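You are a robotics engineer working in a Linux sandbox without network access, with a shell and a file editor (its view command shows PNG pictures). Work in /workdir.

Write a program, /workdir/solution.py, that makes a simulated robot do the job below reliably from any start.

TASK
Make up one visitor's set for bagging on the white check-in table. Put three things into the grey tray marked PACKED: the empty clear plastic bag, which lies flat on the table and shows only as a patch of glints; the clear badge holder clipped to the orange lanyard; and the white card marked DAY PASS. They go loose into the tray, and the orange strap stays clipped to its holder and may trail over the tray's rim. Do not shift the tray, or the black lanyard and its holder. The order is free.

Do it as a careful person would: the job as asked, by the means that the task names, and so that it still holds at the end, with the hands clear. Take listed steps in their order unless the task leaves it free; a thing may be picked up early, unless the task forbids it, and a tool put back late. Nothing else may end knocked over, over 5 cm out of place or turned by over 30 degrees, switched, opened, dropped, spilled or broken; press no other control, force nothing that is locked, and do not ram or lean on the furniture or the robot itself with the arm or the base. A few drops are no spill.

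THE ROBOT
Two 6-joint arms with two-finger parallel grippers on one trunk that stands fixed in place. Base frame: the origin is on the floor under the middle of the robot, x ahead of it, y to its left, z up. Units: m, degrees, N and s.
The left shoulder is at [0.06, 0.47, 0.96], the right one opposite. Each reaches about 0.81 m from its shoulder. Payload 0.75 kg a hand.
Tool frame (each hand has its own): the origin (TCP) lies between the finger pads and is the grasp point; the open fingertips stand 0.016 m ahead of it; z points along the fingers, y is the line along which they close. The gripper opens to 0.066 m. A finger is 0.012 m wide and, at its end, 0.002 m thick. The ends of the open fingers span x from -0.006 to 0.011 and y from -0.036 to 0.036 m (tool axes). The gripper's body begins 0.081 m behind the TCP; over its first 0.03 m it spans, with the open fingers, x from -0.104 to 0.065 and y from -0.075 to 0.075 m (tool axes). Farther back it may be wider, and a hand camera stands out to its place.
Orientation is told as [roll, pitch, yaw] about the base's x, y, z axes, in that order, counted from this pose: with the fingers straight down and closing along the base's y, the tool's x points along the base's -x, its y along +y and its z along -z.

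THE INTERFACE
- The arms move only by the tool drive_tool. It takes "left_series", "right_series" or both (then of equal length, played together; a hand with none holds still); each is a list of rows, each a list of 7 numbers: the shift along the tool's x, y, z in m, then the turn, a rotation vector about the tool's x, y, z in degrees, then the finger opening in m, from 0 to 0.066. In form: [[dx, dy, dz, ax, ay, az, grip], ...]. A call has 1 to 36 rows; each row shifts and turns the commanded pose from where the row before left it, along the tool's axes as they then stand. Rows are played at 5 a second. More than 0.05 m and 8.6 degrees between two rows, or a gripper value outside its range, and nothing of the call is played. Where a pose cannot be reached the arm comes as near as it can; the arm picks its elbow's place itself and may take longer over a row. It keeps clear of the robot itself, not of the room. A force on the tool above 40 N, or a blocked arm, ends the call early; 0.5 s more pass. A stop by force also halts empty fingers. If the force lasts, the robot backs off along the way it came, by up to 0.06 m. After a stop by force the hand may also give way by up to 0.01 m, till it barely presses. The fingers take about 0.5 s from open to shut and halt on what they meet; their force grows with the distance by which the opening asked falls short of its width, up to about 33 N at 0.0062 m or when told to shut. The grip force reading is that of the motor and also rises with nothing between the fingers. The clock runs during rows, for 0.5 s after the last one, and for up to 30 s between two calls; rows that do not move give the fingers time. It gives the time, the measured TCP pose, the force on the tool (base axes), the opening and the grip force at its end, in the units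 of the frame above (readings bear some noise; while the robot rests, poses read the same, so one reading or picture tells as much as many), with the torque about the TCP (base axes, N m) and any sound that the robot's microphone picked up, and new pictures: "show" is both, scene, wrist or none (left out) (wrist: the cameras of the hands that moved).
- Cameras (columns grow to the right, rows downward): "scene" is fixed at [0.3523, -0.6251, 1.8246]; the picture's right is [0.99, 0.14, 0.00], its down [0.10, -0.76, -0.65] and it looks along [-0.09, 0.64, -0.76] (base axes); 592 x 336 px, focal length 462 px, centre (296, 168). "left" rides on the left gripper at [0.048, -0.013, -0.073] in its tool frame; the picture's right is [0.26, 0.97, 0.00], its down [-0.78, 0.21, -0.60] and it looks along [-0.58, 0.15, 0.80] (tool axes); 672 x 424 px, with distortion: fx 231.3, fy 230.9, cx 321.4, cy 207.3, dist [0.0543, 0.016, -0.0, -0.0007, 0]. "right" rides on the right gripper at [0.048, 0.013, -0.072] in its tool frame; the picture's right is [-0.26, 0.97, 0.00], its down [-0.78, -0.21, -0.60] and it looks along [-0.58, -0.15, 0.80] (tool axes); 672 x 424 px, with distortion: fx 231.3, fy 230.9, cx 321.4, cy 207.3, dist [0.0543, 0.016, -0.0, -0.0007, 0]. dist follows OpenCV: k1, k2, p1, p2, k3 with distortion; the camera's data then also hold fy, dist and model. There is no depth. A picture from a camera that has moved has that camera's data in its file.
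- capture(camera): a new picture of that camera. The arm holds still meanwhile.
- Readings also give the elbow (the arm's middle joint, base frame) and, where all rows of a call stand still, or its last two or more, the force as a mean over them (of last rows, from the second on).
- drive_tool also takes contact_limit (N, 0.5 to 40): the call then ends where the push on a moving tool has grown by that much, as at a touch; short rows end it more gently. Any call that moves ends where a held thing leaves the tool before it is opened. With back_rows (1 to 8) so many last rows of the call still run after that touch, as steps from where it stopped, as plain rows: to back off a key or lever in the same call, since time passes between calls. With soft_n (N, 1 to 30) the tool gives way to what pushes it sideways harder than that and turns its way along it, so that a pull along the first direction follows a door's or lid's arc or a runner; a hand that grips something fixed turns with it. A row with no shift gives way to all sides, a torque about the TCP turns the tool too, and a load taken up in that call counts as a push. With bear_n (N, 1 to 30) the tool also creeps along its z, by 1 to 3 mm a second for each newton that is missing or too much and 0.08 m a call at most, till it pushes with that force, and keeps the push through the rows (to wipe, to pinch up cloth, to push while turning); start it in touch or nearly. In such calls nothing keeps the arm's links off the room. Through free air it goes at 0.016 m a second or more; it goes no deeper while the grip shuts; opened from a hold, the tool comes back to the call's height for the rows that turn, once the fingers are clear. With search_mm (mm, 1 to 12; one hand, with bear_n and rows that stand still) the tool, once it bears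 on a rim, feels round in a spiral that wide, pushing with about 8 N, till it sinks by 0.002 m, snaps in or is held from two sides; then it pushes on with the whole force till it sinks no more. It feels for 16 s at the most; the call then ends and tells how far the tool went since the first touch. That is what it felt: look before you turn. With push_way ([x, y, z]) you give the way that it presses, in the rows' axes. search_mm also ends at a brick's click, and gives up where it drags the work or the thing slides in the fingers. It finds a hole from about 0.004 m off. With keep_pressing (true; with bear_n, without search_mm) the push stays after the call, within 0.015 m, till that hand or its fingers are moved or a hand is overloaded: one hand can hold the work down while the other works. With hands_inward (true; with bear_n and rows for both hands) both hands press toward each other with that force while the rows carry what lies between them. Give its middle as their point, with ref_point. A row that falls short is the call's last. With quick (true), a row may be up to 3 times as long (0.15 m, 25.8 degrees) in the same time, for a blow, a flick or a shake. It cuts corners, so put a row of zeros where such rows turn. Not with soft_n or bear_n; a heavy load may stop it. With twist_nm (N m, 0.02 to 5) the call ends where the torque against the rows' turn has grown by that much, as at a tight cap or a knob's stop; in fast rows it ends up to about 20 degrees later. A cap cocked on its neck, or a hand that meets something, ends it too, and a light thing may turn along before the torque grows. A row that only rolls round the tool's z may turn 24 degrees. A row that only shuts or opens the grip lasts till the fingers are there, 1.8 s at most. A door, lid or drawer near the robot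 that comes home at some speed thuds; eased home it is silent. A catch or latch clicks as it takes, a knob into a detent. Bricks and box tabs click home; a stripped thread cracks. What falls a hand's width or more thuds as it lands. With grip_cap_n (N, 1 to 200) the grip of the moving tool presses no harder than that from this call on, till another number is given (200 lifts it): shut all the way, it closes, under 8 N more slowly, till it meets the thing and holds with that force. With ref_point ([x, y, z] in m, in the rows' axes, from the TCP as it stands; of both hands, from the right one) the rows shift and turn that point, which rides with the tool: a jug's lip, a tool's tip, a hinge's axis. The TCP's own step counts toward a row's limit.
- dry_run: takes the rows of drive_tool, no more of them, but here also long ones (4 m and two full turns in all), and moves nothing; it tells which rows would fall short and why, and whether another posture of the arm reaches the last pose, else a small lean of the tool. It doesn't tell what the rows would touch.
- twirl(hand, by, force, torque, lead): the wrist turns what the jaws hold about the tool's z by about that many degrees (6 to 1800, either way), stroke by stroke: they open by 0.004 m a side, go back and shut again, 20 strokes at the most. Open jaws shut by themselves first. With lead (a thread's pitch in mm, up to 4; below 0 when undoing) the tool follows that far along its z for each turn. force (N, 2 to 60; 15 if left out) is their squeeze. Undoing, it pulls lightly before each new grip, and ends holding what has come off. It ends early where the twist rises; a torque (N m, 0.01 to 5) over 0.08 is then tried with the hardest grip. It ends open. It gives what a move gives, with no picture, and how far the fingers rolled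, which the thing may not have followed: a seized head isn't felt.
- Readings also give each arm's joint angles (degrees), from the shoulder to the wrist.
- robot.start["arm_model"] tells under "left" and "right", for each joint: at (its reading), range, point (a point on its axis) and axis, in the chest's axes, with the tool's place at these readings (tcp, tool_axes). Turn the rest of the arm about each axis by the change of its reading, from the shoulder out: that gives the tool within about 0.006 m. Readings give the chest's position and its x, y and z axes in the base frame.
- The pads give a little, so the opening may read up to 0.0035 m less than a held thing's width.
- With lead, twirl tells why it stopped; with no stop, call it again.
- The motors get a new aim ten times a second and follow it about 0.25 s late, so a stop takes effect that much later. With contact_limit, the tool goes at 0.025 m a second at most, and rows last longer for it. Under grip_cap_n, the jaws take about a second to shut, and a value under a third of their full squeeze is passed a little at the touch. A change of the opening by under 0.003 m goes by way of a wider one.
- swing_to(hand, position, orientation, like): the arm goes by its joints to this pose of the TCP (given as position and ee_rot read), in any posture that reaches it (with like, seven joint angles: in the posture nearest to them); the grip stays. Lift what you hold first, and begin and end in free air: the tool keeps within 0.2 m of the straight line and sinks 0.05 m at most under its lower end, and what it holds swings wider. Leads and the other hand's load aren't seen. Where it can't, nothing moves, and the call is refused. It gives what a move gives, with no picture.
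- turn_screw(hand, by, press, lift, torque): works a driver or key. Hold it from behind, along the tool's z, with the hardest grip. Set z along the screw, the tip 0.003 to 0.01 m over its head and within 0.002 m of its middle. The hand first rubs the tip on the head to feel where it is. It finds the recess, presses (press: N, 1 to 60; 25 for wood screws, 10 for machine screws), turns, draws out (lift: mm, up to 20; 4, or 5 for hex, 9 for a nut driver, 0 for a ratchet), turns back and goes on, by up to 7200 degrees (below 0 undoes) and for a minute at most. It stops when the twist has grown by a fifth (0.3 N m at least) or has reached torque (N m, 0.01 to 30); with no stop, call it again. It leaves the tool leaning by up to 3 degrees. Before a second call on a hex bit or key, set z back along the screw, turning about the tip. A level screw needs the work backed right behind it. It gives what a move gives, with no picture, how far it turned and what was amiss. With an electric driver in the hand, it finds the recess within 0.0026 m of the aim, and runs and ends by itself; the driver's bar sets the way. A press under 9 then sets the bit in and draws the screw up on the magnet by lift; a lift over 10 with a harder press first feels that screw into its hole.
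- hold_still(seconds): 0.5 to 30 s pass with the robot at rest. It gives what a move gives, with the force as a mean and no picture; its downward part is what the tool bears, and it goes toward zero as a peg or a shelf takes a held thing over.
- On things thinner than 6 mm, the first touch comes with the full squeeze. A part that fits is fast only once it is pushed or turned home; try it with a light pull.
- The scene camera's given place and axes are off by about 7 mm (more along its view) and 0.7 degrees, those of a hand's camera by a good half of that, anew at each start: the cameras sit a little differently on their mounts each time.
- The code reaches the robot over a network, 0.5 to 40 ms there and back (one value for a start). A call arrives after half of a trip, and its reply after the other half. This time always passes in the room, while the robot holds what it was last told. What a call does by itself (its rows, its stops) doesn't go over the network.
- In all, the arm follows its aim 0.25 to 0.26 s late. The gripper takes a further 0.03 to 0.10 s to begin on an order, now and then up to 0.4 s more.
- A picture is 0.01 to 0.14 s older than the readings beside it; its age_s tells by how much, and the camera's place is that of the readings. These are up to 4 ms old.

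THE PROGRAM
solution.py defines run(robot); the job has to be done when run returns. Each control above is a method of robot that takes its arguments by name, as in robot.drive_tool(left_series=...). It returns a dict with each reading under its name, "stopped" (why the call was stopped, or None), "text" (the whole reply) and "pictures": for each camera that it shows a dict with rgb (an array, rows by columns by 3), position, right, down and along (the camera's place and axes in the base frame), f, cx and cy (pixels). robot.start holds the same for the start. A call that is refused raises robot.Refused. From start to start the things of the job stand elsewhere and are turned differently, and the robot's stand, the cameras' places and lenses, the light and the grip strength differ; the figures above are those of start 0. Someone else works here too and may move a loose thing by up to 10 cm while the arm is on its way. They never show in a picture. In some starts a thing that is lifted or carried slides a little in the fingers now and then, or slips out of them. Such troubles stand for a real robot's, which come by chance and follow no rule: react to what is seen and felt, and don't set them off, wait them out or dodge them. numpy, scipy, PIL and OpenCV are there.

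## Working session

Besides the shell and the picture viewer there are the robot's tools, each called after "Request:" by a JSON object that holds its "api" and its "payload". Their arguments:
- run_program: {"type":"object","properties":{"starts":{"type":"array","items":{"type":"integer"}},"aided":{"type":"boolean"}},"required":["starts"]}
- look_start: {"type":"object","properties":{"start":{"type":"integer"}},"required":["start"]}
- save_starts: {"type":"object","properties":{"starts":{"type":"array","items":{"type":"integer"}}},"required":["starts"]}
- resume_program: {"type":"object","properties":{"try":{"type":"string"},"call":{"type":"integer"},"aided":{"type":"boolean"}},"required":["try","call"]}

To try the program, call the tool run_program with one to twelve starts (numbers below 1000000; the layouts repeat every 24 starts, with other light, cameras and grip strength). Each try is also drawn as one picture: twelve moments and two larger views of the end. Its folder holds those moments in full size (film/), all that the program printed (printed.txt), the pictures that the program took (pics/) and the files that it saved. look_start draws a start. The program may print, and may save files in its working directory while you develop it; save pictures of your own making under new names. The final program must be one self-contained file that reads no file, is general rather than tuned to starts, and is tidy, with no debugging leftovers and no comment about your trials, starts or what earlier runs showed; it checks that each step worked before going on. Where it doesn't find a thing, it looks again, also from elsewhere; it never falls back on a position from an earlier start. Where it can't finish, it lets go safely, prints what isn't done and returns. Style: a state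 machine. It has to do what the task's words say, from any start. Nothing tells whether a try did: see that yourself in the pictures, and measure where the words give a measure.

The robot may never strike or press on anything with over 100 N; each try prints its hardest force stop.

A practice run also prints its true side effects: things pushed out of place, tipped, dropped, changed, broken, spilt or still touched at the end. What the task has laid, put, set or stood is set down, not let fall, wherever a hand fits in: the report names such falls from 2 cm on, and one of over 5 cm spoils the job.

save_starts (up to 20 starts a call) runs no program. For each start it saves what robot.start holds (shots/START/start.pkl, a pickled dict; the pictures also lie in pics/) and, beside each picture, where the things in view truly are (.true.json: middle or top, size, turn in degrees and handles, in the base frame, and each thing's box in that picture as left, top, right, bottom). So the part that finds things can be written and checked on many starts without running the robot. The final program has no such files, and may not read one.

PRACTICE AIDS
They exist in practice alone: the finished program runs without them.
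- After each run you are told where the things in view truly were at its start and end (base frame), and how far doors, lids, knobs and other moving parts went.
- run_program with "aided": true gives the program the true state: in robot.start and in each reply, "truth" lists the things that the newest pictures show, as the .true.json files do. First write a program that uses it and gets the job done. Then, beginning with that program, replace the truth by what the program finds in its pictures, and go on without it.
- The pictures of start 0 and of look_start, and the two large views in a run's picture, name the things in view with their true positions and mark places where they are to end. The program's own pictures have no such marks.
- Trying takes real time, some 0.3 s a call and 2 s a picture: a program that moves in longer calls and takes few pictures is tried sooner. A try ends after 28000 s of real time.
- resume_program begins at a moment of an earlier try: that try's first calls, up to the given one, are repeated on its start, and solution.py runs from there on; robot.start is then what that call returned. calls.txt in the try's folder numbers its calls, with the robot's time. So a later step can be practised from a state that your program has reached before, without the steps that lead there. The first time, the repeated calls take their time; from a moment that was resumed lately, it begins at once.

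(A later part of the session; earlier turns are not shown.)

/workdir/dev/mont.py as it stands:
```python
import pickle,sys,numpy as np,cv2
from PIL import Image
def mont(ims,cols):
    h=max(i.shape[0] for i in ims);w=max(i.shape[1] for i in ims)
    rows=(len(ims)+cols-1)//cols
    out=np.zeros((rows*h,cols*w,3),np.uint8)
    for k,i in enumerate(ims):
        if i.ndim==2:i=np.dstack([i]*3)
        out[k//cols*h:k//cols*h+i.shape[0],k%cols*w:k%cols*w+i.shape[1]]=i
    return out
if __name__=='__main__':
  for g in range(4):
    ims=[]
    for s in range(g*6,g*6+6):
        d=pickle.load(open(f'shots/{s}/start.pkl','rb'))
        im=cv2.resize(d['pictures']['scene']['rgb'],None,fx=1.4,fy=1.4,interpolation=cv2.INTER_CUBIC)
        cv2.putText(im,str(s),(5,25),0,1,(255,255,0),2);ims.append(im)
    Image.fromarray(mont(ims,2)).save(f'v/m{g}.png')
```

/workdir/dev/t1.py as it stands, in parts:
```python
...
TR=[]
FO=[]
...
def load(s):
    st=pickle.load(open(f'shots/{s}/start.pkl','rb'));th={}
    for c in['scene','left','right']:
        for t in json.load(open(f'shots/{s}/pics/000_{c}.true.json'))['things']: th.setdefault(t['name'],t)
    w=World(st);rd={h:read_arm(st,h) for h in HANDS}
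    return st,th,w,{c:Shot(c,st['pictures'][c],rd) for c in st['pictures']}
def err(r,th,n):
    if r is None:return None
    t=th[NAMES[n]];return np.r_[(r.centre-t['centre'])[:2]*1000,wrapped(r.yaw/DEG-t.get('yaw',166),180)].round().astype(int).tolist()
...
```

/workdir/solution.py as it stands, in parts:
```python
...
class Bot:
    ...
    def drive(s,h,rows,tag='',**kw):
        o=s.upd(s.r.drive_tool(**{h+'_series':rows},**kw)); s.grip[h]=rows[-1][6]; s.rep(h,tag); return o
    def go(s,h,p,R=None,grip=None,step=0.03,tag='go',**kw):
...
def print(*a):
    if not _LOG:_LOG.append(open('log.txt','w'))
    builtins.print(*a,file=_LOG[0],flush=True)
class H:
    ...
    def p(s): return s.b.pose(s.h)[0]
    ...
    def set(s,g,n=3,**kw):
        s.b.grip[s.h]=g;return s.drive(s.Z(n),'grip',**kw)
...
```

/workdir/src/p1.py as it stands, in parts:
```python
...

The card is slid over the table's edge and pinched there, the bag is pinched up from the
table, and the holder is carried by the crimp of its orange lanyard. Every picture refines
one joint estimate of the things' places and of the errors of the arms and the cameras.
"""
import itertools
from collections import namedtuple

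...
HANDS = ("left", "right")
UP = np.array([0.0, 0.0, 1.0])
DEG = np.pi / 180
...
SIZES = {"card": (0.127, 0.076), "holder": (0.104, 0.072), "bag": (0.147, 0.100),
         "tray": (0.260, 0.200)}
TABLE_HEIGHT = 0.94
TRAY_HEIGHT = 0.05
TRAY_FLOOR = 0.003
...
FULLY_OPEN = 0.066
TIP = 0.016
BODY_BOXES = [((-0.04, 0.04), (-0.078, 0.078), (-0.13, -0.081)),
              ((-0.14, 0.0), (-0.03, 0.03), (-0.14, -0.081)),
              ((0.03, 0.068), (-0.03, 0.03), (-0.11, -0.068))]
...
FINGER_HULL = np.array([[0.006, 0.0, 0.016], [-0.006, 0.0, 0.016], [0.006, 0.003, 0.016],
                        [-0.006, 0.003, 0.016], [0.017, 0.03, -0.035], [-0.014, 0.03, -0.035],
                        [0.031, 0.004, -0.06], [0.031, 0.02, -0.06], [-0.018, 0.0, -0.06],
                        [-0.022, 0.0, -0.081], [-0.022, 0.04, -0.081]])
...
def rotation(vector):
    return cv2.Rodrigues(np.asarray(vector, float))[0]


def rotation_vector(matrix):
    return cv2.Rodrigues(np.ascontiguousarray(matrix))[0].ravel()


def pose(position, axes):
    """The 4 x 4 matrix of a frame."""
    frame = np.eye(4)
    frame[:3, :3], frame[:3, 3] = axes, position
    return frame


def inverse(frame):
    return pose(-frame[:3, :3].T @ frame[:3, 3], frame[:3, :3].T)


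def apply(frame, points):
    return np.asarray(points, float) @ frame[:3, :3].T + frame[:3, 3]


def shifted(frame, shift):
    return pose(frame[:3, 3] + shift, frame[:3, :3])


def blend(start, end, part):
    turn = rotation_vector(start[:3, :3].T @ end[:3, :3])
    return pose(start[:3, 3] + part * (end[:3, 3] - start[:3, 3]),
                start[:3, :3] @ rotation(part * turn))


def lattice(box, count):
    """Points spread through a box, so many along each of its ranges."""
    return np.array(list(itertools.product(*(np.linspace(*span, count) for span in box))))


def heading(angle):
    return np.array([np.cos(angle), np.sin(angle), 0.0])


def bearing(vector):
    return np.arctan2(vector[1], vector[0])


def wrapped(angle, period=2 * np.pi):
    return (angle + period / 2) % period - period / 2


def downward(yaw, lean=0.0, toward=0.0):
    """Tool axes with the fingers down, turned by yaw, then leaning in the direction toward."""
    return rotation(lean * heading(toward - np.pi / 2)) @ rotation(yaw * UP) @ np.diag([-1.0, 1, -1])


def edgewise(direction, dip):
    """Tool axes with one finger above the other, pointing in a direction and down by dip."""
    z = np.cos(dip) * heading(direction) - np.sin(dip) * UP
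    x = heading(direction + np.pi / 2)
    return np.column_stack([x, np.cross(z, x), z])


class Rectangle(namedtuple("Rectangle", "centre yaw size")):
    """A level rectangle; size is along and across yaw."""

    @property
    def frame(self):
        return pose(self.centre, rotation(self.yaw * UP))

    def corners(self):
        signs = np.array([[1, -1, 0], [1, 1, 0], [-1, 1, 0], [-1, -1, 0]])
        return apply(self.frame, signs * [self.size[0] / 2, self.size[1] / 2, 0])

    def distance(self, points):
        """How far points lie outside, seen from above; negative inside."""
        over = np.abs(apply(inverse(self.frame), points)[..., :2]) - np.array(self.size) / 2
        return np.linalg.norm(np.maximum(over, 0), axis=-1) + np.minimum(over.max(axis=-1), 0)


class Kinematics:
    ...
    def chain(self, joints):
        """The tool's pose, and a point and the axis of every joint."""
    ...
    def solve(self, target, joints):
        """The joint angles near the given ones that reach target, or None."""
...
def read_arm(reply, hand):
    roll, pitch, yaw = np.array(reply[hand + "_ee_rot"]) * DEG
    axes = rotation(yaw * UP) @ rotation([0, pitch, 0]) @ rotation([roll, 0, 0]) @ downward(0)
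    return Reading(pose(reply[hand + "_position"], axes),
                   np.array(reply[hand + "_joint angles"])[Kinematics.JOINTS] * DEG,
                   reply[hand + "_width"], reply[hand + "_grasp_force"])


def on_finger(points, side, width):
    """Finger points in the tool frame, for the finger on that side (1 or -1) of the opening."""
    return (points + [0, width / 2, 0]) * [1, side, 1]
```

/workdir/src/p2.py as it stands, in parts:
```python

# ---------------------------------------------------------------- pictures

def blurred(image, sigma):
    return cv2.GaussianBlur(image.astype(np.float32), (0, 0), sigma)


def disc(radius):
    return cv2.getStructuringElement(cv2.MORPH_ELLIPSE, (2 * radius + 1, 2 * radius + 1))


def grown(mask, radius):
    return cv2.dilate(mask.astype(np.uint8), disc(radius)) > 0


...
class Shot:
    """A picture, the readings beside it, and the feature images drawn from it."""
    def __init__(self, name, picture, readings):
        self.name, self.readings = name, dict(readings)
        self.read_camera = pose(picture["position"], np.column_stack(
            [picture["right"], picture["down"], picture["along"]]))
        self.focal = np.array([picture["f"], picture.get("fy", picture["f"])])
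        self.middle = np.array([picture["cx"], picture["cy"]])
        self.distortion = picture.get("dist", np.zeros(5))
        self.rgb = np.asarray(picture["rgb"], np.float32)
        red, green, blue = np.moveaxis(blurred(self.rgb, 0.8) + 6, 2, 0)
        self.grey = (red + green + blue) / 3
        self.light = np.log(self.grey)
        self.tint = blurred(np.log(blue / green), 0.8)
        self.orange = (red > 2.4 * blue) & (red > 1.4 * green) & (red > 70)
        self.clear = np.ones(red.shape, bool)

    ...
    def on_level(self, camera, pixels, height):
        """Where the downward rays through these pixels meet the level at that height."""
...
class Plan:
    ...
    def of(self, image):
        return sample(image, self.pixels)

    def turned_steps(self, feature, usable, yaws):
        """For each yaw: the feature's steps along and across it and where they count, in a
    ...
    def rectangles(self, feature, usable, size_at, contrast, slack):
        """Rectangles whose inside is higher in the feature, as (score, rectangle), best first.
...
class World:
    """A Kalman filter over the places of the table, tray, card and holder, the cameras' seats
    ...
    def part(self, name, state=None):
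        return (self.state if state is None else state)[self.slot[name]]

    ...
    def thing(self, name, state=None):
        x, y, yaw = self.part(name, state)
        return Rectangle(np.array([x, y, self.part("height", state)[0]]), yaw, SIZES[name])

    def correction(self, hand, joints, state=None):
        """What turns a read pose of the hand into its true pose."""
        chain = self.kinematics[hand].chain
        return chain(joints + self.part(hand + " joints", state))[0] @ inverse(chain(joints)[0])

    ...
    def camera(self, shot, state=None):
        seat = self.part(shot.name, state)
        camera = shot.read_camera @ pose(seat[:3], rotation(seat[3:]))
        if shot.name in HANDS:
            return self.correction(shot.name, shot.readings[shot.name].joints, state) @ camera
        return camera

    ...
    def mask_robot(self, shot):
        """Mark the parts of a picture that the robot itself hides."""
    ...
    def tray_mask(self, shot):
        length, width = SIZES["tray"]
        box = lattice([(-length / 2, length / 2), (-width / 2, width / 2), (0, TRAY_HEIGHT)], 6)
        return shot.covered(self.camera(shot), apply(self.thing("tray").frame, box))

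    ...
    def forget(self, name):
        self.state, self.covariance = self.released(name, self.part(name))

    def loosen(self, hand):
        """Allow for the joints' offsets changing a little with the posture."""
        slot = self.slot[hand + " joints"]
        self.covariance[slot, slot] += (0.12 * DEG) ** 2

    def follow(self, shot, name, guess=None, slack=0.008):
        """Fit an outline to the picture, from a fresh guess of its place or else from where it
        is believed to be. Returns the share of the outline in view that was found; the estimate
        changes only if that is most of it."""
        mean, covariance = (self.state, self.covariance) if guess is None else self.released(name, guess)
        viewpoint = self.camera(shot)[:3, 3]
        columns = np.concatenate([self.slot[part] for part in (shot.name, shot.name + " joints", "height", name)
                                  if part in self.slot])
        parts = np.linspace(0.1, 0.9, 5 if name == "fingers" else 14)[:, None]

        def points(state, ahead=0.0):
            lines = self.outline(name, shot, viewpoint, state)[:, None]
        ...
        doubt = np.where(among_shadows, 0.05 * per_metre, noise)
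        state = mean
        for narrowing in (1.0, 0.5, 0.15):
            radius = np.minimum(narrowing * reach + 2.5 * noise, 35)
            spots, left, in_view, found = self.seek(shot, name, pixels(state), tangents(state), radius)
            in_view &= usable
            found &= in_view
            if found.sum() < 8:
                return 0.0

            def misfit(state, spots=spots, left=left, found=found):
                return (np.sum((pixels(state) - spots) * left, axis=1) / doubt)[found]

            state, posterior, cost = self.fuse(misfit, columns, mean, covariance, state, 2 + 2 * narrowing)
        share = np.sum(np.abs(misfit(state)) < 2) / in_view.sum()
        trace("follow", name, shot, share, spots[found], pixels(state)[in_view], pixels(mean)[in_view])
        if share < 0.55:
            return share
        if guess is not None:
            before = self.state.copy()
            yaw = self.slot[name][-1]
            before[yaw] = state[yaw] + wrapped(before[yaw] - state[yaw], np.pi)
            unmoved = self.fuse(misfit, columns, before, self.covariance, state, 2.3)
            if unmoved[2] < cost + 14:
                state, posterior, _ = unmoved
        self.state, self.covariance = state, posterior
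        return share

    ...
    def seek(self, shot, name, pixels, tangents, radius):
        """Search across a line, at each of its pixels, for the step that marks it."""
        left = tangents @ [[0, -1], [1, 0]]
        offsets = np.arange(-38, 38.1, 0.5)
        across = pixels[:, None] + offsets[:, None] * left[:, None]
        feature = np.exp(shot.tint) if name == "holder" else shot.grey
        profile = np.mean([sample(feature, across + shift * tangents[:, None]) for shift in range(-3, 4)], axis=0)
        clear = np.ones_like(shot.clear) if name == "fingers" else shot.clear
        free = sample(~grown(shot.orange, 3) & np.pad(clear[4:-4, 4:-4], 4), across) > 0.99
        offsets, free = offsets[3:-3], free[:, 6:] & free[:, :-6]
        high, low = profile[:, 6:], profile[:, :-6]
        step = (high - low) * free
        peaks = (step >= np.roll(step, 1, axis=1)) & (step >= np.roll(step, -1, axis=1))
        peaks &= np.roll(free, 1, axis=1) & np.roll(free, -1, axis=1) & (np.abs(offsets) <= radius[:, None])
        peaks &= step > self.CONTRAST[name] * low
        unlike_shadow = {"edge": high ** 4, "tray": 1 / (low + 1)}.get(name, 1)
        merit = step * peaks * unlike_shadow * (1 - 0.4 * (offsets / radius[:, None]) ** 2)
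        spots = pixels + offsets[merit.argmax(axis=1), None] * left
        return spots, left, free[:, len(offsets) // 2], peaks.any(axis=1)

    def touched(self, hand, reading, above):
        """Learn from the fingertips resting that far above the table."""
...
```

View /workdir/v/a.png

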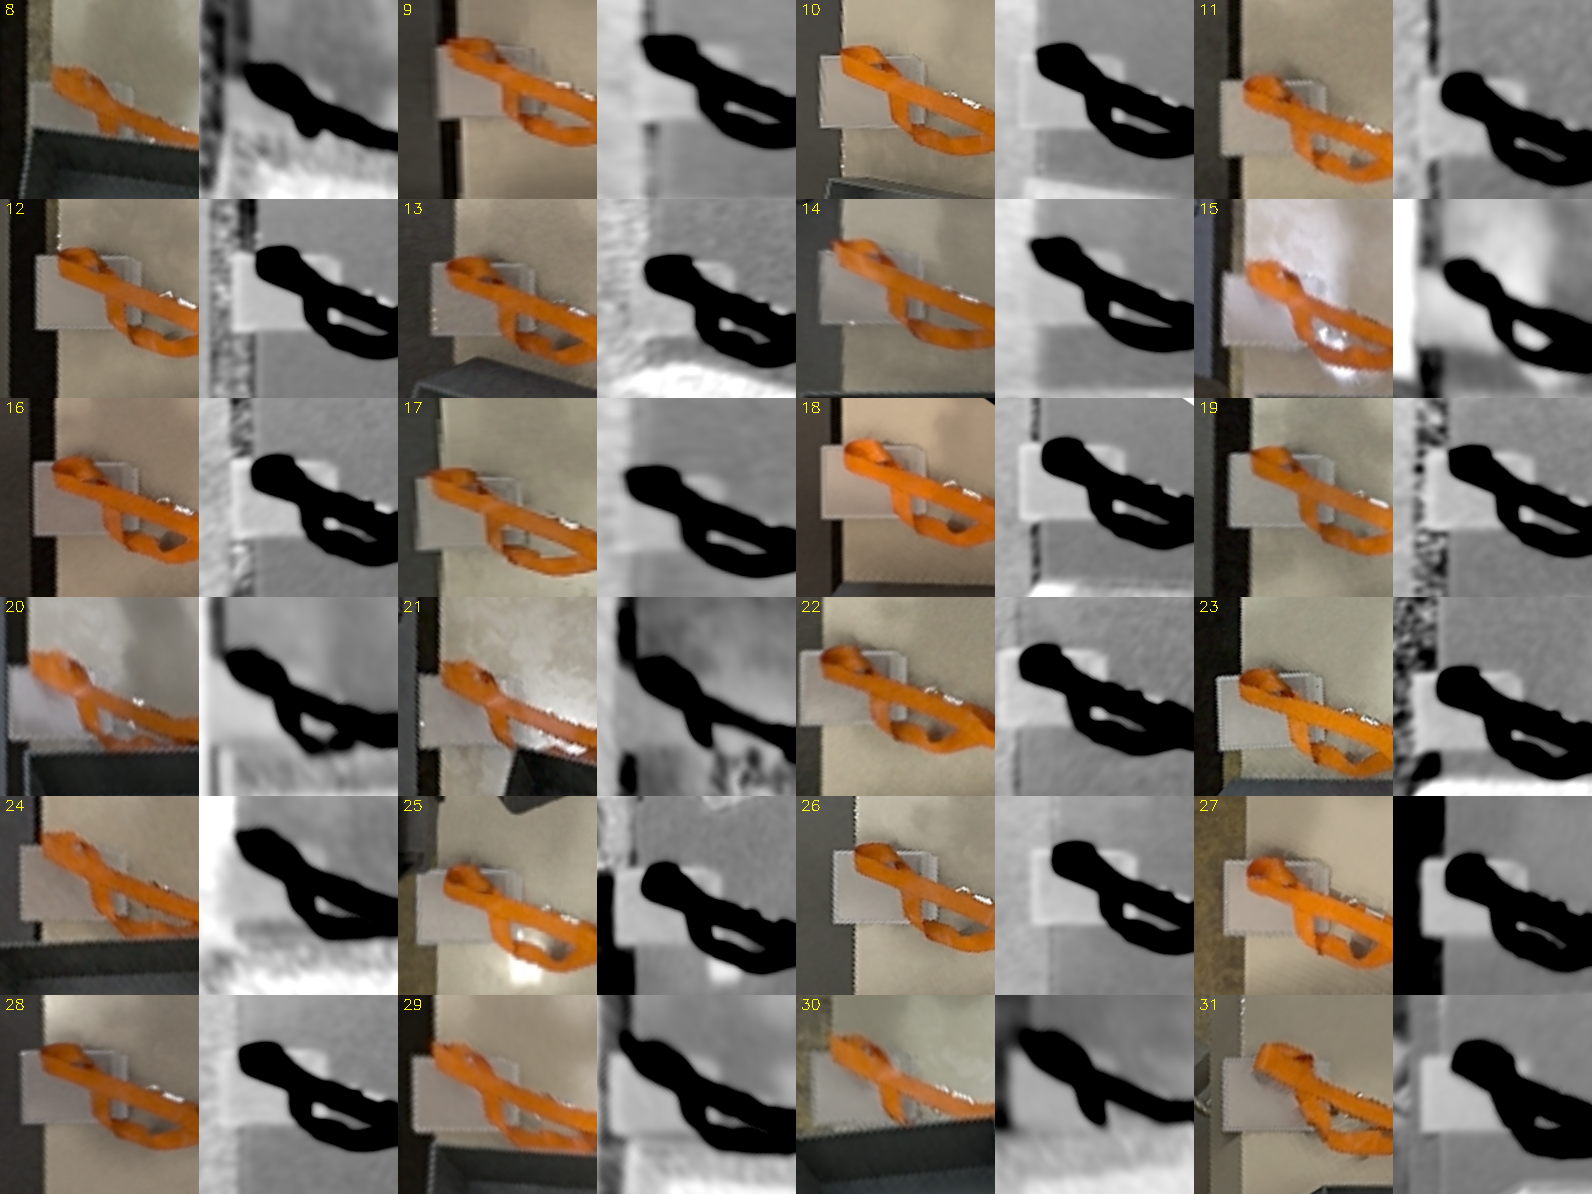

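```bash
cd /workdir && df -h . | tail -1 && python - <<'E'
s=open('src/p1.py').read()
old=s[s.index("def edgewise"):s.index("class Rectangle")]
new='''def edgewise(direction, dip, side):
    """Tool axes with one finger above the other, pointing in a direction and down by dip; the
    camera is to the left for side 1, to the right for -1."""
    z = np.cos(dip) * heading(direction) - np.sin(dip) * UP
    x = side * heading(direction + np.pi / 2)
    return np.column_stack([x, np.cross(z, x), z])


'''
s=s.replace(old,new)
s=s.replace('''    def distance(self, points):''','''    def surface(self, count=15):
        return apply(self.frame, lattice([(-0.5, 0.5)] * 2, count) * self.size @ np.eye(2, 3))

    def moved(self, shift):
        return self._replace(centre=self.centre + shift)

    def distance(self, points):''')
s=s.replace("import itertools\n","import enum\nimport itertools\n")
s=s.replace('''The card is slid over the table's edge and pinched there, the bag is pinched up from the
table, and the holder is carried by the crimp of its orange lanyard. Every picture refines
one joint estimate of the things' places and of the errors of the arms and the cameras.''','''The card and the holder are pinched where they overhang the table's edge, and are slid there
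first if need be. The bag is pinched up from above. Every picture refines one joint estimate
of the things' places and of the errors of the arms and the cameras.''')
s=s.replace("TIP = 0.016\n","TIP = 0.016\nLENS = np.array([0.048, 0.0, -0.073])\n")
open('src/p1.py','w').write(s)

s=open('src/p2.py').read()
s=s.replace("""        self.tint = blurred(np.log(blue / green), 0.8)
""","""        dimness = np.maximum(np.percentile(self.light, 85) - 0.4 - self.light, 0)
        self.pale_violet = blurred(np.log(blue / green), 0.8) - 0.3 * dimness
""").replace("np.exp(shot.tint)","np.exp(shot.pale_violet)")
s=s.replace("""        if share < 0.55:
            return share
        if guess is not None:""","""        surprise = (state - mean) @ np.linalg.solve(covariance, state - mean)
        trace("surprise", name, surprise)
        if share < 0.55 or surprise > 40:
            return False
        if guess is not None:""").replace("""        self.state, self.covariance = state, posterior
        return share""","""        self.state, self.covariance = state, posterior
        return True""").replace("""                return 0.0
""","""                return False
""").replace('''Returns the share of the outline in view that was found; the estimate
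        changes only if that is most of it."""''','''Tells whether most of the outline in view was found, and in a
        believable place; only then does the estimate change."""''')
open('src/p2.py','w').write(s)
E
cat > src/p3.py <<'E'


# ---------------------------------------------------------------- finding things

WORKSPACE = np.array([0.48, 0.05, TABLE_HEIGHT])


def find_edge(world, shot):
    """Place the table's near edge: the longest step from dark to bright in front of the robot."""
    plan = world.plan(shot, WORKSPACE, 0.55, 0.004)
    lines = []
    for yaw, along, across, counts in plan.turned_steps(shot.light, plan.seen, np.arange(-30, 31) * DEG):
        matrix = cv2.getRotationMatrix2D((plan.half, plan.half), yaw / DEG, 1)
        beyond = np.roll(cv2.warpAffine(plan.of(shot.grey), matrix, plan.seen.shape), -4, axis=1)
        votes = np.sum(np.clip((along - np.abs(across)) / 0.4, 0, 1) * counts * beyond, axis=0)
        lines.append((votes.max(), yaw, plan.place(yaw, votes.argmax(), plan.half)))
    _, yaw, point = max(lines, key=lambda line: line[0])
    return world.follow(shot, "edge", [point[0] + point[1] * np.tan(yaw), yaw], 0.012)


def find_tray(world, shot):
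    """Place the tray by its dark outline, which its walls widen along the line of sight."""
    plan = world.plan(shot, WORKSPACE, 0.45, 0.004, TRAY_HEIGHT / 2)
    sight = plan.centre - world.camera(shot)[:3, 3]

    def size_at(yaw):
        return SIZES["tray"] + np.abs(rotation(-yaw * UP) @ sight * TRAY_HEIGHT / sight[2])[:2]

    backdrop = world.inset(plan.points - sight * TRAY_HEIGHT / 2 / sight[2]) > 0.005
    usable = plan.seen & backdrop & (plan.of(shot.orange) < 0.1)
    darkness = np.percentile(shot.grey, 85) / shot.grey
    score, tray = plan.rectangles(darkness, usable, size_at, 0.6, 0.008)[0]
    trace("tray", shot.name, score)
    return score > 0.25 and world.follow(shot, "tray", [*tray.centre[:2], tray.yaw], 0.02)


def best_flat(plan, shot, name, usable):
    """The card, a little brighter than what it lies on, or the holder, a little more violet and
    always beside the orange strap, as a rectangle; None if no outline is good enough."""
    strap = plan.of(shot.orange) > 0.1
    if name == "holder":
        beside_strap = cv2.distanceTransform(np.uint8(~strap), cv2.DIST_L2, 3) * plan.cell < 0.17
        feature, contrast, least, usable = shot.pale_violet, 0.04, 0.3, usable & beside_strap & ~strap
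    else:
        feature, contrast, least, usable = shot.light, 0.05, 0.5, usable & ~grown(strap, 20)
    score, found = plan.rectangles(feature, usable & plan.seen, lambda yaw: SIZES[name], contrast, 0.004)[0]
    trace(name, shot.name, score)
    return found if score > least else None


def glints(world, shot, where, above):
    """The small bright specks on plain ground, taken to lie that far above the table."""
    grey = blurred(shot.rgb.mean(axis=2), 0.5) + 6
    ground = cv2.medianBlur(np.clip(grey, 1, 255).astype(np.uint8), 11).astype(np.float32)
    grain = 1.5 * np.median(np.abs(grey - ground))
    lines = ground
    for angle in np.arange(0, 180, 15) * DEG:
        dx, dy = np.round(5 * heading(angle)[:2]).astype(int).tolist()
        stroke = cv2.line(np.zeros((11, 11), np.uint8), (5, 5), (5 + dx, 5 + dy), 1)
        lines = np.maximum(lines, cv2.morphologyEx(grey, cv2.MORPH_OPEN, stroke | stroke[::-1, ::-1]))
    specks = (grey - lines > 0.06 * ground + 3 * grain) & (grey >= cv2.dilate(grey, disc(2)))
    specks &= grey - lines > 0.6 * (grey - ground)
    plain = cv2.erode(shot.grey, disc(5)) > 0.8 * ground - 3 * grain
    rows, columns = np.nonzero(specks & plain & where & shot.clear & ~grown(shot.orange, 6))
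    return shot.on_level(world.camera(shot), np.column_stack([columns, rows]), world.height + above)


def glint_patch(points):
    """The bag as the rectangle around the densest bag-sized patch of glints, or None."""
    cells = np.unique(np.round(points / 0.006), axis=0) * 0.006
    if len(cells) < 8:
        return None
    closeness = np.exp(-np.sum((cells[:, None] - cells) ** 2, axis=2) / 0.05 ** 2)
    patch = cells[[closeness.sum(axis=1).argmax()]]
    for _ in range(4):
        patch = cells[np.linalg.norm(cells - patch.mean(axis=0), axis=1) < 0.095]
    middle, size, turn = cv2.minAreaRect(patch[:, :2].astype(np.float32))
    trace("bag", size, len(patch))
    if len(patch) < 8 or min(size) < 0.035:
        return None
    return Rectangle(np.r_[(middle + patch.mean(axis=0)[:2]) / 2, points[0, 2]], turn * DEG, size)


def find_on_table(world, shot, name, near, radius):
    """A thing's rectangle if it shows on the table within about that radius, else None."""
    outside = ~world.tray_mask(shot)
    if name == "bag":
        points = glints(world, shot, outside, 0.0)
        return glint_patch(points[(world.inset(points) > 0.015) & (np.linalg.norm(points - near, axis=1) < radius)])
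    plan = world.plan(shot, near, radius, 0.002)
    found = best_flat(plan, shot, name, plan.of(outside) > 0.9)
    if found and world.follow(shot, name, [*found.centre[:2], found.yaw]):
        return world.thing(name)
    return None


def find_in_tray(world, shot, name):
    """A thing's rectangle if it shows inside the tray, else None."""
    tray = world.thing("tray")
    if name == "bag":
        points = glints(world, shot, shot.clear, 0.015)
        found = glint_patch(points[(tray.distance(points) < 0.08) & (world.inset(points) > 0)])
    else:
        plan = world.plan(shot, tray.centre, 0.2, 0.002, TRAY_FLOOR if name == "card" else 0.012)
        found = best_flat(plan, shot, name, tray.distance(plan.points) < 0.02)
    return found if found and tray.distance(found.centre) < -0.025 else None
E
cat > src/p4.py <<'E'


# ---------------------------------------------------------------- the robot

class Trouble(Exception):
    """A step could not be planned, ended early or did not have its effect."""


class Rig:
    """The robot's controls, its newest readings and the estimate that its pictures feed."""

    def __init__(self, robot):
        self.robot, self.world = robot, World(robot.start)
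        self.readings = {}
        self.note(robot.start)

    def note(self, reply):
        self.readings.update({hand: read_arm(reply, hand) for hand in HANDS if hand + "_position" in reply})
        return reply

    def call(self, control, **arguments):
        try:
            return self.note(getattr(self.robot, control)(**arguments))
        except self.robot.Refused as refusal:
            raise Trouble(f"{control} was refused: {refusal}") from refusal

    def picture(self, camera):
        shot = Shot(camera, self.call("capture", camera=camera)["pictures"][camera], self.readings)
        self.world.mask_robot(shot)
        return shot

    def look(self, camera):
        """A new picture, with the estimate tied to the table's edge and the tray in it."""
        shot = self.picture(camera)
        if camera in HANDS:
            self.world.loosen(camera)
        self.world.follow(shot, "edge")
        self.world.follow(shot, "tray")
        return shot


class Arm:
    """One arm. Poses given to it and by it are true ones, as far as the estimate knows."""

    LEAST_BEND = np.array([-180, -180, 48, -180, 18, -180]) * DEG
    LAG = np.array([[-0.007, -0.007, -0.009], [0.007, 0.007, 0.02]])

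    def __init__(self, rig, hand):
        self.rig, self.world, self.hand = rig, rig.world, hand
        self.side = 1 if hand == "left" else -1
        self.kinematics = rig.world.kinematics[hand]
        self.aim = self.reading.tool
        self.opening = FULLY_OPEN
        self.empty_squeeze = None
        self.load = np.zeros((0, 3))

    @property
    def reading(self):
        return self.rig.readings[self.hand]

    @property
    def tool(self):
        return self.world.tool(self.hand, self.reading)

    @property
    def goal(self):
        """The commanded pose, which the soft joints follow only roughly."""
        return self.world.correction(self.hand, self.reading.joints) @ self.aim

    def toward(self, point):
        return bearing(point - self.kinematics.shoulder)

    def posture(self, target):
        """The joint readings that put the tool at target, or None."""
        seed = np.array([self.toward(apply(target, [0, 0, -0.2])), 0.2, 1.9, 0, 1.2, 0])
        joints = self.kinematics.solve(target, seed)
        if joints is None:
            return None
        if joints[4] < 0:
            joints = joints * [1, 1, 1, 1, -1, 1] + [0, 0, 0, np.pi, 0, np.pi]
        return wrapped(joints) - self.world.part(self.hand + " joints")

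    def reaches(self, *targets):
        low = np.maximum(self.kinematics.low + 5 * DEG, self.LEAST_BEND)
        high = self.kinematics.high - np.array([5, 5, 14, 5, 5, 5]) * DEG
        return all(joints is not None and np.all((low < joints) & (joints < high))
                   for joints in map(self.posture, targets))

    def first_reachable(self, choices):
        """The first of several lists of poses that the arm reaches throughout."""
        for poses in choices:
            if self.reaches(*poses):
                return poses
        raise Trouble(f"out of the {self.hand} arm's reach")

    def play(self, rows, **options):
        for first in range(0, len(rows), 36):
            reply = self.rig.call("drive_tool", **{self.hand + "_series": rows[first:first + 36]}, **options)
            if reply["stopped"] or "out of reach" in reply["text"]:
                self.aim = self.reading.tool
                raise Trouble(reply["stopped"] or "the arm fell short")

    def move(self, *targets, stride=0.04, openings=None, **options):
        """Go through the targets in straight lines, by stride a row at most."""
        rows = []
        for target, opening in zip(targets, openings or itertools.repeat(self.opening)):
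            joints = self.posture(target)
            joints = self.reading.joints if joints is None else joints
            rows += self.rows(inverse(self.world.correction(self.hand, joints)) @ target, stride, opening)
        self.play(rows + self.rows(self.aim, stride, self.opening), **options)

    def rows(self, aim, stride, opening):
        way = inverse(self.aim) @ aim
        turn = rotation_vector(way[:3, :3]) / DEG
        count = int(max(np.linalg.norm(way[:3, 3]) / stride, np.linalg.norm(turn) / min(8, 600 * stride))) + 1
        self.aim, self.opening = aim, opening
        return [np.r_[way[:3, 3] @ rotation(turn * DEG * row / count) / count, turn / count, opening].tolist()
                for row in range(count)]

    def nudge(self, shift, stride=0.006, **options):
        """Move on by a shift, so that the joints' present lag or push is kept."""
        self.move(shifted(self.goal, shift), stride=stride, **options)

    def close_in(self, target, **options):
        """Make good what still lies between the tool and a target close by."""
        self.nudge(target[:3, 3] - self.tool[:3, 3], **options)

    def travel(self, target, opening=None, margin=0.025):
        """Swing to target through free air, rising first as far as the hand and its load need."""
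        opening = self.opening if opening is None else opening
        points = np.vstack([hand_points(max(opening, self.opening)), self.load])
        offsets = self.world.part(self.hand + " joints")
        for level in self.world.height + np.arange(0.02, 0.27, 0.02):
            ends = [shifted(end, max(level - end[2, 3], 0) * UP) for end in (self.goal, target)]
            start, end = map(self.posture, ends)
            if start is None or end is None:
                break
            parts = np.linspace(0, 1, int(np.abs(end - start).max() / (15 * DEG)) + 2)[1:-1]
            way = [ends[0], *(self.kinematics.chain(start + part * (end - start) + offsets)[0] for part in parts), ends[1]]
            passed = [blend(a, b, part) for a, b in zip(way, way[1:]) for part in (0.25, 0.5, 0.75, 1)]
            if all(self.world.clearance(apply(frame, points)) > margin for frame in passed):
                self.move(*way, target, openings=[opening] * (len(way) + 1))
                return self.trim_aim()
        raise Trouble(f"no free way for the {self.hand} arm")

    def trim_aim(self):
        """In free air the command lies no farther from the tool than the joints can lag."""
        tool = self.reading.tool
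        turn = np.clip(rotation_vector(tool[:3, :3].T @ self.aim[:3, :3]), -2.5 * DEG, 2.5 * DEG)
        trace("lag", (self.aim[:3, 3] - tool[:3, 3]) * 1000, turn / DEG)
        self.aim = pose(tool[:3, 3] + np.clip(self.aim[:3, 3] - tool[:3, 3], *self.LAG), tool[:3, :3] @ rotation(turn))

    def touch_down(self, target):
        """Lower the fingertips at target until the table holds them up."""
        self.move(shifted(target, 0.03 * UP), stride=0.02)
        self.move(shifted(target, 0.012 * UP), stride=0.006)
        self.close_in(target, stride=0.004)
        for _ in range(6):
            before = self.tool[2, 3]
            self.nudge(-0.004 * UP)
            if before - self.tool[2, 3] < 0.0015 and self.tool[2, 3] < target[2, 3] + 0.012:
                return
        raise Trouble("the table was not felt where it should be")

    def grip(self, *openings):
        self.play([row for opening in openings for row in self.rows(self.aim, 1, opening)])

    def gauge_grip(self):
        """Learn how hard the empty fingers squeeze."""
        self.grip(0.0, 0.0)
        self.empty_squeeze = self.reading.squeeze

    def holds(self):
        """Whether something is between the shut fingers; a brief slackening doesn't count."""
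        for _ in range(3 if self.opening == 0 and self.empty_squeeze else 0):
            if self.reading.width > 0.0007 or self.reading.squeeze > 1.09 * self.empty_squeeze:
                return True
            self.rig.call("hold_still", seconds=0.5)
        return False

    def view(self, point, distance=0.22, turn=0.0):
        """Look at a point from above with the hand's camera, past the fingertips."""
        toward = self.toward(point)
        sight = LENS + distance * np.array([-np.sin(9 * DEG), 0, np.cos(9 * DEG)])
        leaning = (downward(toward + turn, lean, toward) for lean in np.arange(0, 66, 5) * DEG)
        frames = (pose(point - axes @ sight, axes) for axes in leaning)
        free = ([frame] for frame in frames if self.world.clearance(apply(frame, hand_points(FULLY_OPEN))) > 0.035)
        self.travel(*self.first_reachable(free), FULLY_OPEN)
        return self.rig.look(self.hand)

    def park(self):
        """Get out of the other arm's way, clear of the table."""
        place = self.kinematics.shoulder + [0.22, 0, 0.18]
        if np.linalg.norm(self.tool[:3, 3] - place) > 0.08:
            self.travel(pose(place, downward(0)), FULLY_OPEN)
E
cat > src/p5.py <<'E'


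# ---------------------------------------------------------------- planning

def edge_pinch(arm, thing):
    """Poses to look at, line up with and pinch the overhang of a flat thing, or None."""
    world, table = arm.world, arm.world.table()
    surface = apply(inverse(table), thing.surface(41))
    overhang = surface[surface[:, 0] < -0.014]
    if len(overhang) < 12:
        return None
    tips = apply(table, [-0.004, overhang[:, 1].mean(), 0.006])
    for turn in arm.side * np.array([0, 10, -10, 20, 30]) * DEG:
        direction = bearing(table[:, 0]) + turn
        axes = edgewise(direction, 12 * DEG, arm.side)
        pinch = pose(tips - TIP * axes[:, 2], axes)
        behind = shifted(pinch, (surface[:, 0].min() - 0.012) * heading(direction))
        poses = [shifted(behind, 0.07 * UP), behind, pinch]
        if world.tray_clearance(apply(pinch, hand_points(0.04))) > 0.012 and arm.reaches(*poses):
            return poses
    return None


def slide_shifts(arm, thing):
    """The shifts that take a flat thing past the tray to where it can be pinched at the edge."""
    world, table, tray = arm.world, arm.world.table(), arm.world.thing("tray")
    inset = world.inset(thing.centre)
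    wanted = max(inset - world.inset(thing.corners()).min() - 0.034, 0.014 + 0.02 * inset)
    outward = min(wanted - inset, 0) * table[:3, 0]
    gap = min(tray.distance(thing.surface()).min() - 0.001, 0.015)
    for aside in sorted(np.arange(-0.3, 0.3, 0.01), key=abs):
        along = aside * table[:3, 1]
        for shifts in ([outward + along], [along, outward], [outward, along]):
            stops = np.cumsum([np.zeros(3), *shifts], axis=0)
            swept = np.vstack([np.linspace(a, b, 12) for a, b in zip(stops, stops[1:])])
            gaps = tray.distance(thing.surface() + swept[:, None]).min(axis=1)
            if gaps.min() > gap and gaps[6:].min() > 0.012 and all(
                    edge_pinch(arm, thing.moved(stops[-1] + stray * table[:3, 1])) for stray in (0.01, -0.01)):
                return shifts
    raise Trouble("no way to slide it to the edge")


def press_poses(arm, point, opening, turns):
    """Poses above and on a point of the table, both fingertips level and as upright as can be."""
    toward = arm.toward(point)

    def choices():
        for lean, turn in itertools.product(np.arange(0, 51, 5) * DEG, turns):
            axes = downward(toward + turn, lean, toward + turn)
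            down = pose(point - axes @ [0.006 if lean else 0, 0, TIP], axes)
            if arm.world.tray_clearance(apply(down, hand_points(opening))) > 0.01:
                yield shifted(down, 0.07 * UP - 0.03 * axes[:, 2]), shifted(down, 0.03 * UP), down

    above, _, down = arm.first_reachable(choices())
    return above, down


def laying_steps(arm, direction, spot):
    """Poses and openings that stand a pinched flat thing's far end on the tray's floor and let
    its near end down on the lower finger, as flatly as the rim allows; None if it doesn't."""
    reach = arm.load[:, 2].max()
    flat = edgewise(direction, 0, arm.side)
    foot = spot + flat @ ([0, 0, reach] - arm.load.mean(axis=0))

    def step(slope, dip, slack):
        opening = min(slack + 0.028 * np.tan(dip - slope), 0.045)
        axes = edgewise(direction, dip, arm.side)
        pad = foot - reach * edgewise(direction, slope, arm.side)[:, 2]
        return pose(pad + arm.side * axes[:, 1] * opening / 2, axes), opening

    def is_free(frame, opening):
        return arm.world.tray_clearance(apply(frame, hand_points(opening))) > 0.014

    dips = np.arange(30, 76, 3) * DEG
    first = next((dip for dip in dips if is_free(*step(dip, dip, 0.008))), None)
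    if first is None:
        return None
    steps = [step(first, first, 0.0)]
    for slope in np.linspace(first, min(np.arcsin(min(0.034 / reach, 1)), first), 4):
        lowered = (step(slope, dip, 0.008) for dip in dips[dips >= first])
        steps.append(next((choice for choice in lowered if is_free(*choice)), None))
    return steps if all(steps) else None


# ---------------------------------------------------------------- the job

class State(enum.Enum):
    SURVEY = "survey"
    CHOOSE = "choose"
    SEARCH = "search"
    INSPECT = "inspect"
    SLIDE = "slide"
    PINCH_FLAT = "pinch_flat"
    LAY_FLAT = "lay_flat"
    PINCH_BAG = "pinch_bag"
    LAY_BAG = "lay_bag"
    CONFIRM = "confirm"
    RECOVER = "recover"
    FINISH = "finish"
    DONE = "done"


class Job:
    """The state machine. Each state is a method that returns the next state."""

    LABELS = {"card": "day pass", "bag": "plastic bag", "holder": "orange lanyard's badge holder"}

    def __init__(self, robot):
        self.rig = Rig(robot)
        self.world = self.rig.world
        self.arms = {hand: Arm(self.rig, hand) for hand in HANDS}
        self.arm = self.arms["left"]
        self.surveyed = False
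        self.waiting, self.packed = list(self.LABELS), set()
        self.name = self.thing = None
        self.looks = self.troubles = 0

    def run(self):
        state = State.SURVEY
        while state is not State.DONE:
            trace("state", state, self)
            try:
                state = getattr(self, state.value)()
            except Trouble as trouble:
                print(f"{state.value} ({self.LABELS.get(self.name, 'table')}): {trouble}")
                self.troubles += 1
                state = State.RECOVER if self.troubles < 12 else State.FINISH

    def use(self, hand):
        for other in self.arms.values():
            if other.hand != hand:
                other.park()
        self.arm = self.arms[hand]

    def hand_for(self, point):
        return "left" if point[1] > self.world.thing("tray").centre[1] else "right"

    def survey(self):
        """Find the table's edge and the tray, and learn how the cameras sit."""
        shots = [self.rig.picture(camera) for camera in ("scene", *HANDS)]
        for shot in shots[1:]:
            self.world.follow(shot, "fingers")
        if not all(any(find(self.world, shot) for shot in shots) for find in (find_edge, find_tray)):
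            raise Trouble("the table's edge or the tray is not in sight")
        for shot in shots[1:]:
            self.world.follow(shot, "edge")
        self.surveyed = True
        for turn in (-40 * DEG, 40 * DEG):
            self.arm.view(self.world.thing("tray").centre, 0.27, turn)
        return State.CHOOSE

    def choose(self):
        if not self.waiting:
            return State.FINISH
        self.name, self.thing = self.waiting.pop(0), None
        self.looks = self.troubles = 0
        return State.SEARCH

    def search_shots(self):
        """Pictures to search in, each with the middle and radius of its stretch of table."""
        yield self.rig.picture("scene"), WORKSPACE, 0.48
        if self.thing:
            yield self.arm.view(self.thing.centre, 0.28), self.thing.centre, 0.3
        table = self.world.table()
        sides = (-1, 1) if self.name == "holder" else (1, -1)
        for side, (inset, aside) in itertools.product(sides, ((0.05, 0.2), (0.17, 0.25), (0.3, 0.25), (0.3, 0.05))):
            point = apply(table, [inset, side * aside, 0])
            self.use("left" if side > 0 else "right")
            yield self.arm.view(point, 0.28), point, 0.3
        self.arm.park()
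        yield self.rig.picture("scene"), WORKSPACE, 0.55

    def search(self):
        """Find the thing anywhere on the table."""
        for shot, near, radius in self.search_shots():
            found = find_on_table(self.world, shot, self.name, near, radius)
            if found:
                self.thing = found
                return State.INSPECT
        self.troubles += 3
        raise Trouble("it is not in sight")

    def inspect(self):
        """Look at the thing from close by and decide how to take it."""
        self.looks += 1
        if self.looks > 16:
            return State.CHOOSE
        near = self.thing.centre
        self.use(self.hand_for(near))
        for turn in self.arm.side * np.array([30, -20]) * DEG:
            found = find_on_table(self.world, self.arm.view(near, 0.24, turn), self.name, near, 0.22)
            if found:
                break
        else:
            return State.SEARCH
        self.thing = found
        if np.linalg.norm(found.centre - near) > 0.035:
            return State.INSPECT
        if self.arm.empty_squeeze is None:
            self.arm.gauge_grip()
        if self.name == "bag":
            return State.PINCH_BAG
        return State.PINCH_FLAT if edge_pinch(self.arm, found) else State.SLIDE

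    def is_in_place(self, tolerance):
        """Look whether the flat thing still lies where it was seen."""
        seen = self.world.follow(self.rig.look(self.arm.hand), self.name, self.world.part(self.name), 0.012)
        before, self.thing = self.thing, self.world.thing(self.name)
        return seen and np.linalg.norm(self.thing.centre - before.centre) < tolerance

    def slide(self):
        """Press the shut fingers on the flat thing and draw it until it overhangs the edge."""
        arm, thickness = self.arm, THICKNESS[self.name]
        turns = arm.side * np.array([20, 0, 45, -20, 70, -45]) * DEG
        above, down = press_poses(arm, self.thing.centre + thickness * UP, 0.0, turns)
        arm.travel(above, 0.0)
        arm.touch_down(down)
        if self.name == "card":
            self.world.touched(arm.hand, arm.reading, thickness)
        if self.is_in_place(0.015):
            start, shifts = arm.tool[:3, 3], slide_shifts(arm, self.thing)
            for shift in shifts:
                arm.nudge(shift, 0.01)
            arm.nudge((start + sum(shifts) - arm.tool[:3, 3]) * [1, 1, 0])
            self.thing = self.thing.moved((arm.tool[:3, 3] - start) * [1, 1, 0])
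            self.world.forget(self.name)
        arm.move(pose(arm.tool[:3, 3] + 0.035 * UP, arm.goal[:3, :3]), stride=0.01)
        return State.INSPECT

    def pinch_flat(self):
        """Pinch the flat thing's overhang between a finger above and one below, and lift it."""
        arm = self.arm
        arm.travel(edge_pinch(arm, self.thing)[0], 0.04)
        poses = self.is_in_place(0.015) and edge_pinch(arm, self.thing)
        if not poses:
            return State.INSPECT
        _, behind, pinch = poses
        arm.move(behind, stride=0.02)
        arm.move(blend(behind, pinch, 0.6), stride=0.008)
        arm.close_in(pinch)
        trace("snap", self.rig, arm.hand)
        arm.grip(0.0, 0.0)
        level = pose(arm.tool[:3, 3], edgewise(bearing(arm.tool[:, 2]), 0, arm.side))
        arm.load = apply(inverse(level), self.thing.surface()) * [1, 0, 1]
        self.world.forget(self.name)
        if not arm.holds():
            raise Trouble("the fingers shut on nothing")
        arm.nudge(0.04 * UP, 0.015)
        return State.LAY_FLAT

    def lay_flat(self):
        """Carry the flat thing to the middle of the tray and lay it down."""
        arm, tray = self.arm, self.world.thing("tray")
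        for turn in sorted(np.arange(-90, 91, 15) * DEG, key=abs):
            direction = bearing(arm.goal[:, 2]) - arm.side * 15 * DEG + turn
            steps = laying_steps(arm, direction, tray.centre + (TRAY_FLOOR + THICKNESS[self.name]) * UP)
            if steps:
                frames, openings = zip(*steps)
                above = shifted(frames[0], 0.05 * UP)
                withdrawn = shifted(frames[-1], 0.012 * UP - 0.02 * heading(direction))
                risen = shifted(withdrawn, 0.07 * UP)
                if arm.reaches(above, *frames, withdrawn, risen):
                    break
        else:
            raise Trouble("no way to lay it into the tray")
        arm.travel(above, margin=0.02)
        arm.move(shifted(frames[0], 0.015 * UP), stride=0.012)
        if not arm.holds():
            raise Trouble("it has slipped out of the fingers")
        arm.close_in(frames[0])
        trace("snap", self.rig, "scene")
        arm.load = arm.load[:0]
        arm.grip(openings[1])
        arm.move(*frames[2:], withdrawn, stride=0.006, openings=[*openings[2:], openings[-1]])
        arm.move(risen, stride=0.015)
        return State.CONFIRM

    def pinch_bag(self):
        """Set both fingertips on the bag, draw a fold up between them, and lift it."""
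        arm = self.arm
        turns = np.roll([0, 15, -15, 30, -30], -self.troubles) * DEG
        above, down = press_poses(arm, self.thing.centre, 0.05, turns)
        arm.travel(above, 0.05)
        arm.touch_down(down)
        arm.nudge(-0.003 * UP)
        trace("snap", self.rig, arm.hand)
        arm.grip(0.035, 0.02, 0.01, 0.0)
        arm.load = lattice([(-0.09, 0.09), (-0.06, 0.06), (0, TIP)], 12)
        arm.move(above, stride=0.015)
        if not arm.holds():
            raise Trouble("the fingers shut on nothing")
        return State.LAY_BAG

    def lay_bag(self):
        """Carry the bag to the middle of the tray, its fold along the tray, and set it down."""
        arm, tray = self.arm, self.world.thing("tray")
        toward = arm.toward(tray.centre)
        yaw = toward + wrapped(tray.yaw - toward, np.pi)
        leaning = (downward(yaw, lean, toward) for lean in np.arange(0, 51, 5) * DEG)
        lowered = (pose(tray.centre + 0.014 * UP - TIP * axes[:, 2], axes) for axes in leaning)
        above, down = arm.first_reachable([shifted(frame, 0.08 * UP), frame] for frame in lowered)
        arm.travel(above, margin=0.015)
        arm.move(shifted(down, 0.015 * UP), stride=0.015)
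        if not arm.holds():
            raise Trouble("it has slipped out of the fingers")
        arm.close_in(down)
        arm.load = arm.load[:0]
        arm.grip(0.03, 0.03)
        arm.move(above, stride=0.015)
        return State.CONFIRM

    def confirm(self):
        """See that the thing lies in the tray."""
        for turn in np.array([0, 50, -50]) * DEG:
            if find_in_tray(self.world, self.arm.view(self.world.thing("tray").centre, 0.27, turn), self.name):
                self.packed.add(self.name)
                return State.CHOOSE
        return State.SEARCH

    def let_go(self):
        """Open the fingers and draw them back."""
        arm = self.arm
        arm.load = arm.load[:0]
        arm.grip(0.03)
        if arm.tool[2, 3] < self.world.height + 0.08:
            back = shifted(arm.goal, -0.04 * arm.goal[:3, 2])
            arm.move(back, shifted(back, 0.04 * UP), stride=0.015)

    def recover(self):
        """Get the hand free after a trouble, and take the job up where it then stands."""
        if len(self.arm.load) and self.arm.holds():
            self.arm.nudge(0.02 * UP)
            return State.LAY_BAG if self.name == "bag" else State.LAY_FLAT
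        self.let_go()
        if not self.surveyed:
            return State.SURVEY
        return State.CONFIRM if self.troubles < 8 else State.CHOOSE

    def finish(self):
        for arm in self.arms.values():
            try:
                arm.park()
            except Trouble as trouble:
                print(f"the {arm.hand} arm is not parked: {trouble}")
        for name, label in self.LABELS.items():
            print(f"The {label} is in the tray." if name in self.packed else f"NOT DONE: the {label} was not seen in the tray.")
        return State.DONE


def run(robot):
    Job(robot).run()
E
python - <<'E'
s=open('/workdir/src/p1.py').read()
s+='''

BODY_POINTS = np.vstack([lattice(box, 11) for box in BODY_BOXES])
FINGER_POINTS = np.vstack([np.linspace(a, b, 8) for a, b in itertools.combinations(FINGER_HULL, 2)])


def hand_points(width):
    """Points all over the gripper, in the tool frame."""
    return np.vstack([BODY_POINTS, on_finger(FINGER_POINTS, 1, width), on_finger(FINGER_POINTS, -1, width)])
'''
open('/workdir/src/p1.py','w').write(s)
s=open('/workdir/src/p2.py').read()
s=s.replace('''    def correction(self''','''    def tray_clearance(self, points):
        """How near the points come to the tray's walls."""
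        above = np.maximum(points[:, 2] - self.height - TRAY_HEIGHT, 0)
        return np.hypot(self.thing("tray").distance(points), above).min()

    def clearance(self, points):
        """How near the points come to the table or the tray."""
        above = np.maximum(points[:, 2] - self.height, 0)
        return min(np.hypot(np.minimum(self.inset(points), 0), above).min(), self.tray_clearance(points))

    def correction(self''')
open('/workdir/src/p2.py','w').write(s)
E
cat > dev/hook.py <<'E'


# ---- DEV HOOK
import pickle as _pk, time as _time, traceback as _tb
np.set_printoptions(precision=1, suppress=True, linewidth=200)
_D = {'f': None, 'truth': {}, 'rec': [], 'fo': [], 'snap': SNAP}
_NM = {'card': 'day pass', 'tray': 'packed tray', 'holder': "orange lanyard's badge holder", 'bag': 'plastic bag'}
def _log(*a):
    if _D['f'] is None: _D['f'] = open(_D.get('path', 'log.txt'), 'w')
    print(*a, file=_D['f'], flush=True)
def _err(r, n):
    t = _D['truth'].get(_NM[n])
    if t is None or r is None: return None if r is None else ('at', np.round(r.centre[:2], 3).tolist(), round(r.yaw / DEG))
    return np.r_[(r.centre - t['centre'])[:2] * 1000, wrapped(r.yaw / DEG - t.get('yaw', 166), 90)].round().astype(int).tolist()
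def trace(kind, *a):
    if kind == 'state':
        j = a[1]; w = j.world
        _log('##', a[0].name, j.name, 'thing', _err(j.thing, j.name) if j.name else None, 'tray', _err(w.thing('tray'), 'tray'), 'edge %.4f %.1f h %.4f' % (w.part('edge')[0], w.part('edge')[1] / DEG, w.height), w.part(j.arm.hand + ' joints') / DEG)
    elif kind == 'follow':
        _D['fo'].append((len(_D['rec']),) + a); _D['share'] = (a[2], len(a[3]))
    elif kind == 'surprise': _log('      follow %s share %.2f n %d surprise %.1f' % (a[0], *_D['share'], a[1]))
    elif kind == 'snap':
        if _D['snap']: a[0].robot.snap(a[1])
    else: _log('     ', kind, *[round(float(x), 2) if isinstance(x, (float, np.floating)) else x for x in a])
class _Rec:
    def __init__(s, r):
        s.r, s.start, s.Refused = r, r.start, r.Refused; s.keep('start', {}, r.start)
    def snap(s, cam): s.keep('snap', {'camera': cam}, s.r.capture(camera=cam))
    def keep(s, name, kw, o):
        tr = o.get('truth') or []
        tr = tr.get('things', []) if isinstance(tr, dict) else tr
        for t in tr: _D['truth'][t['name']] = t
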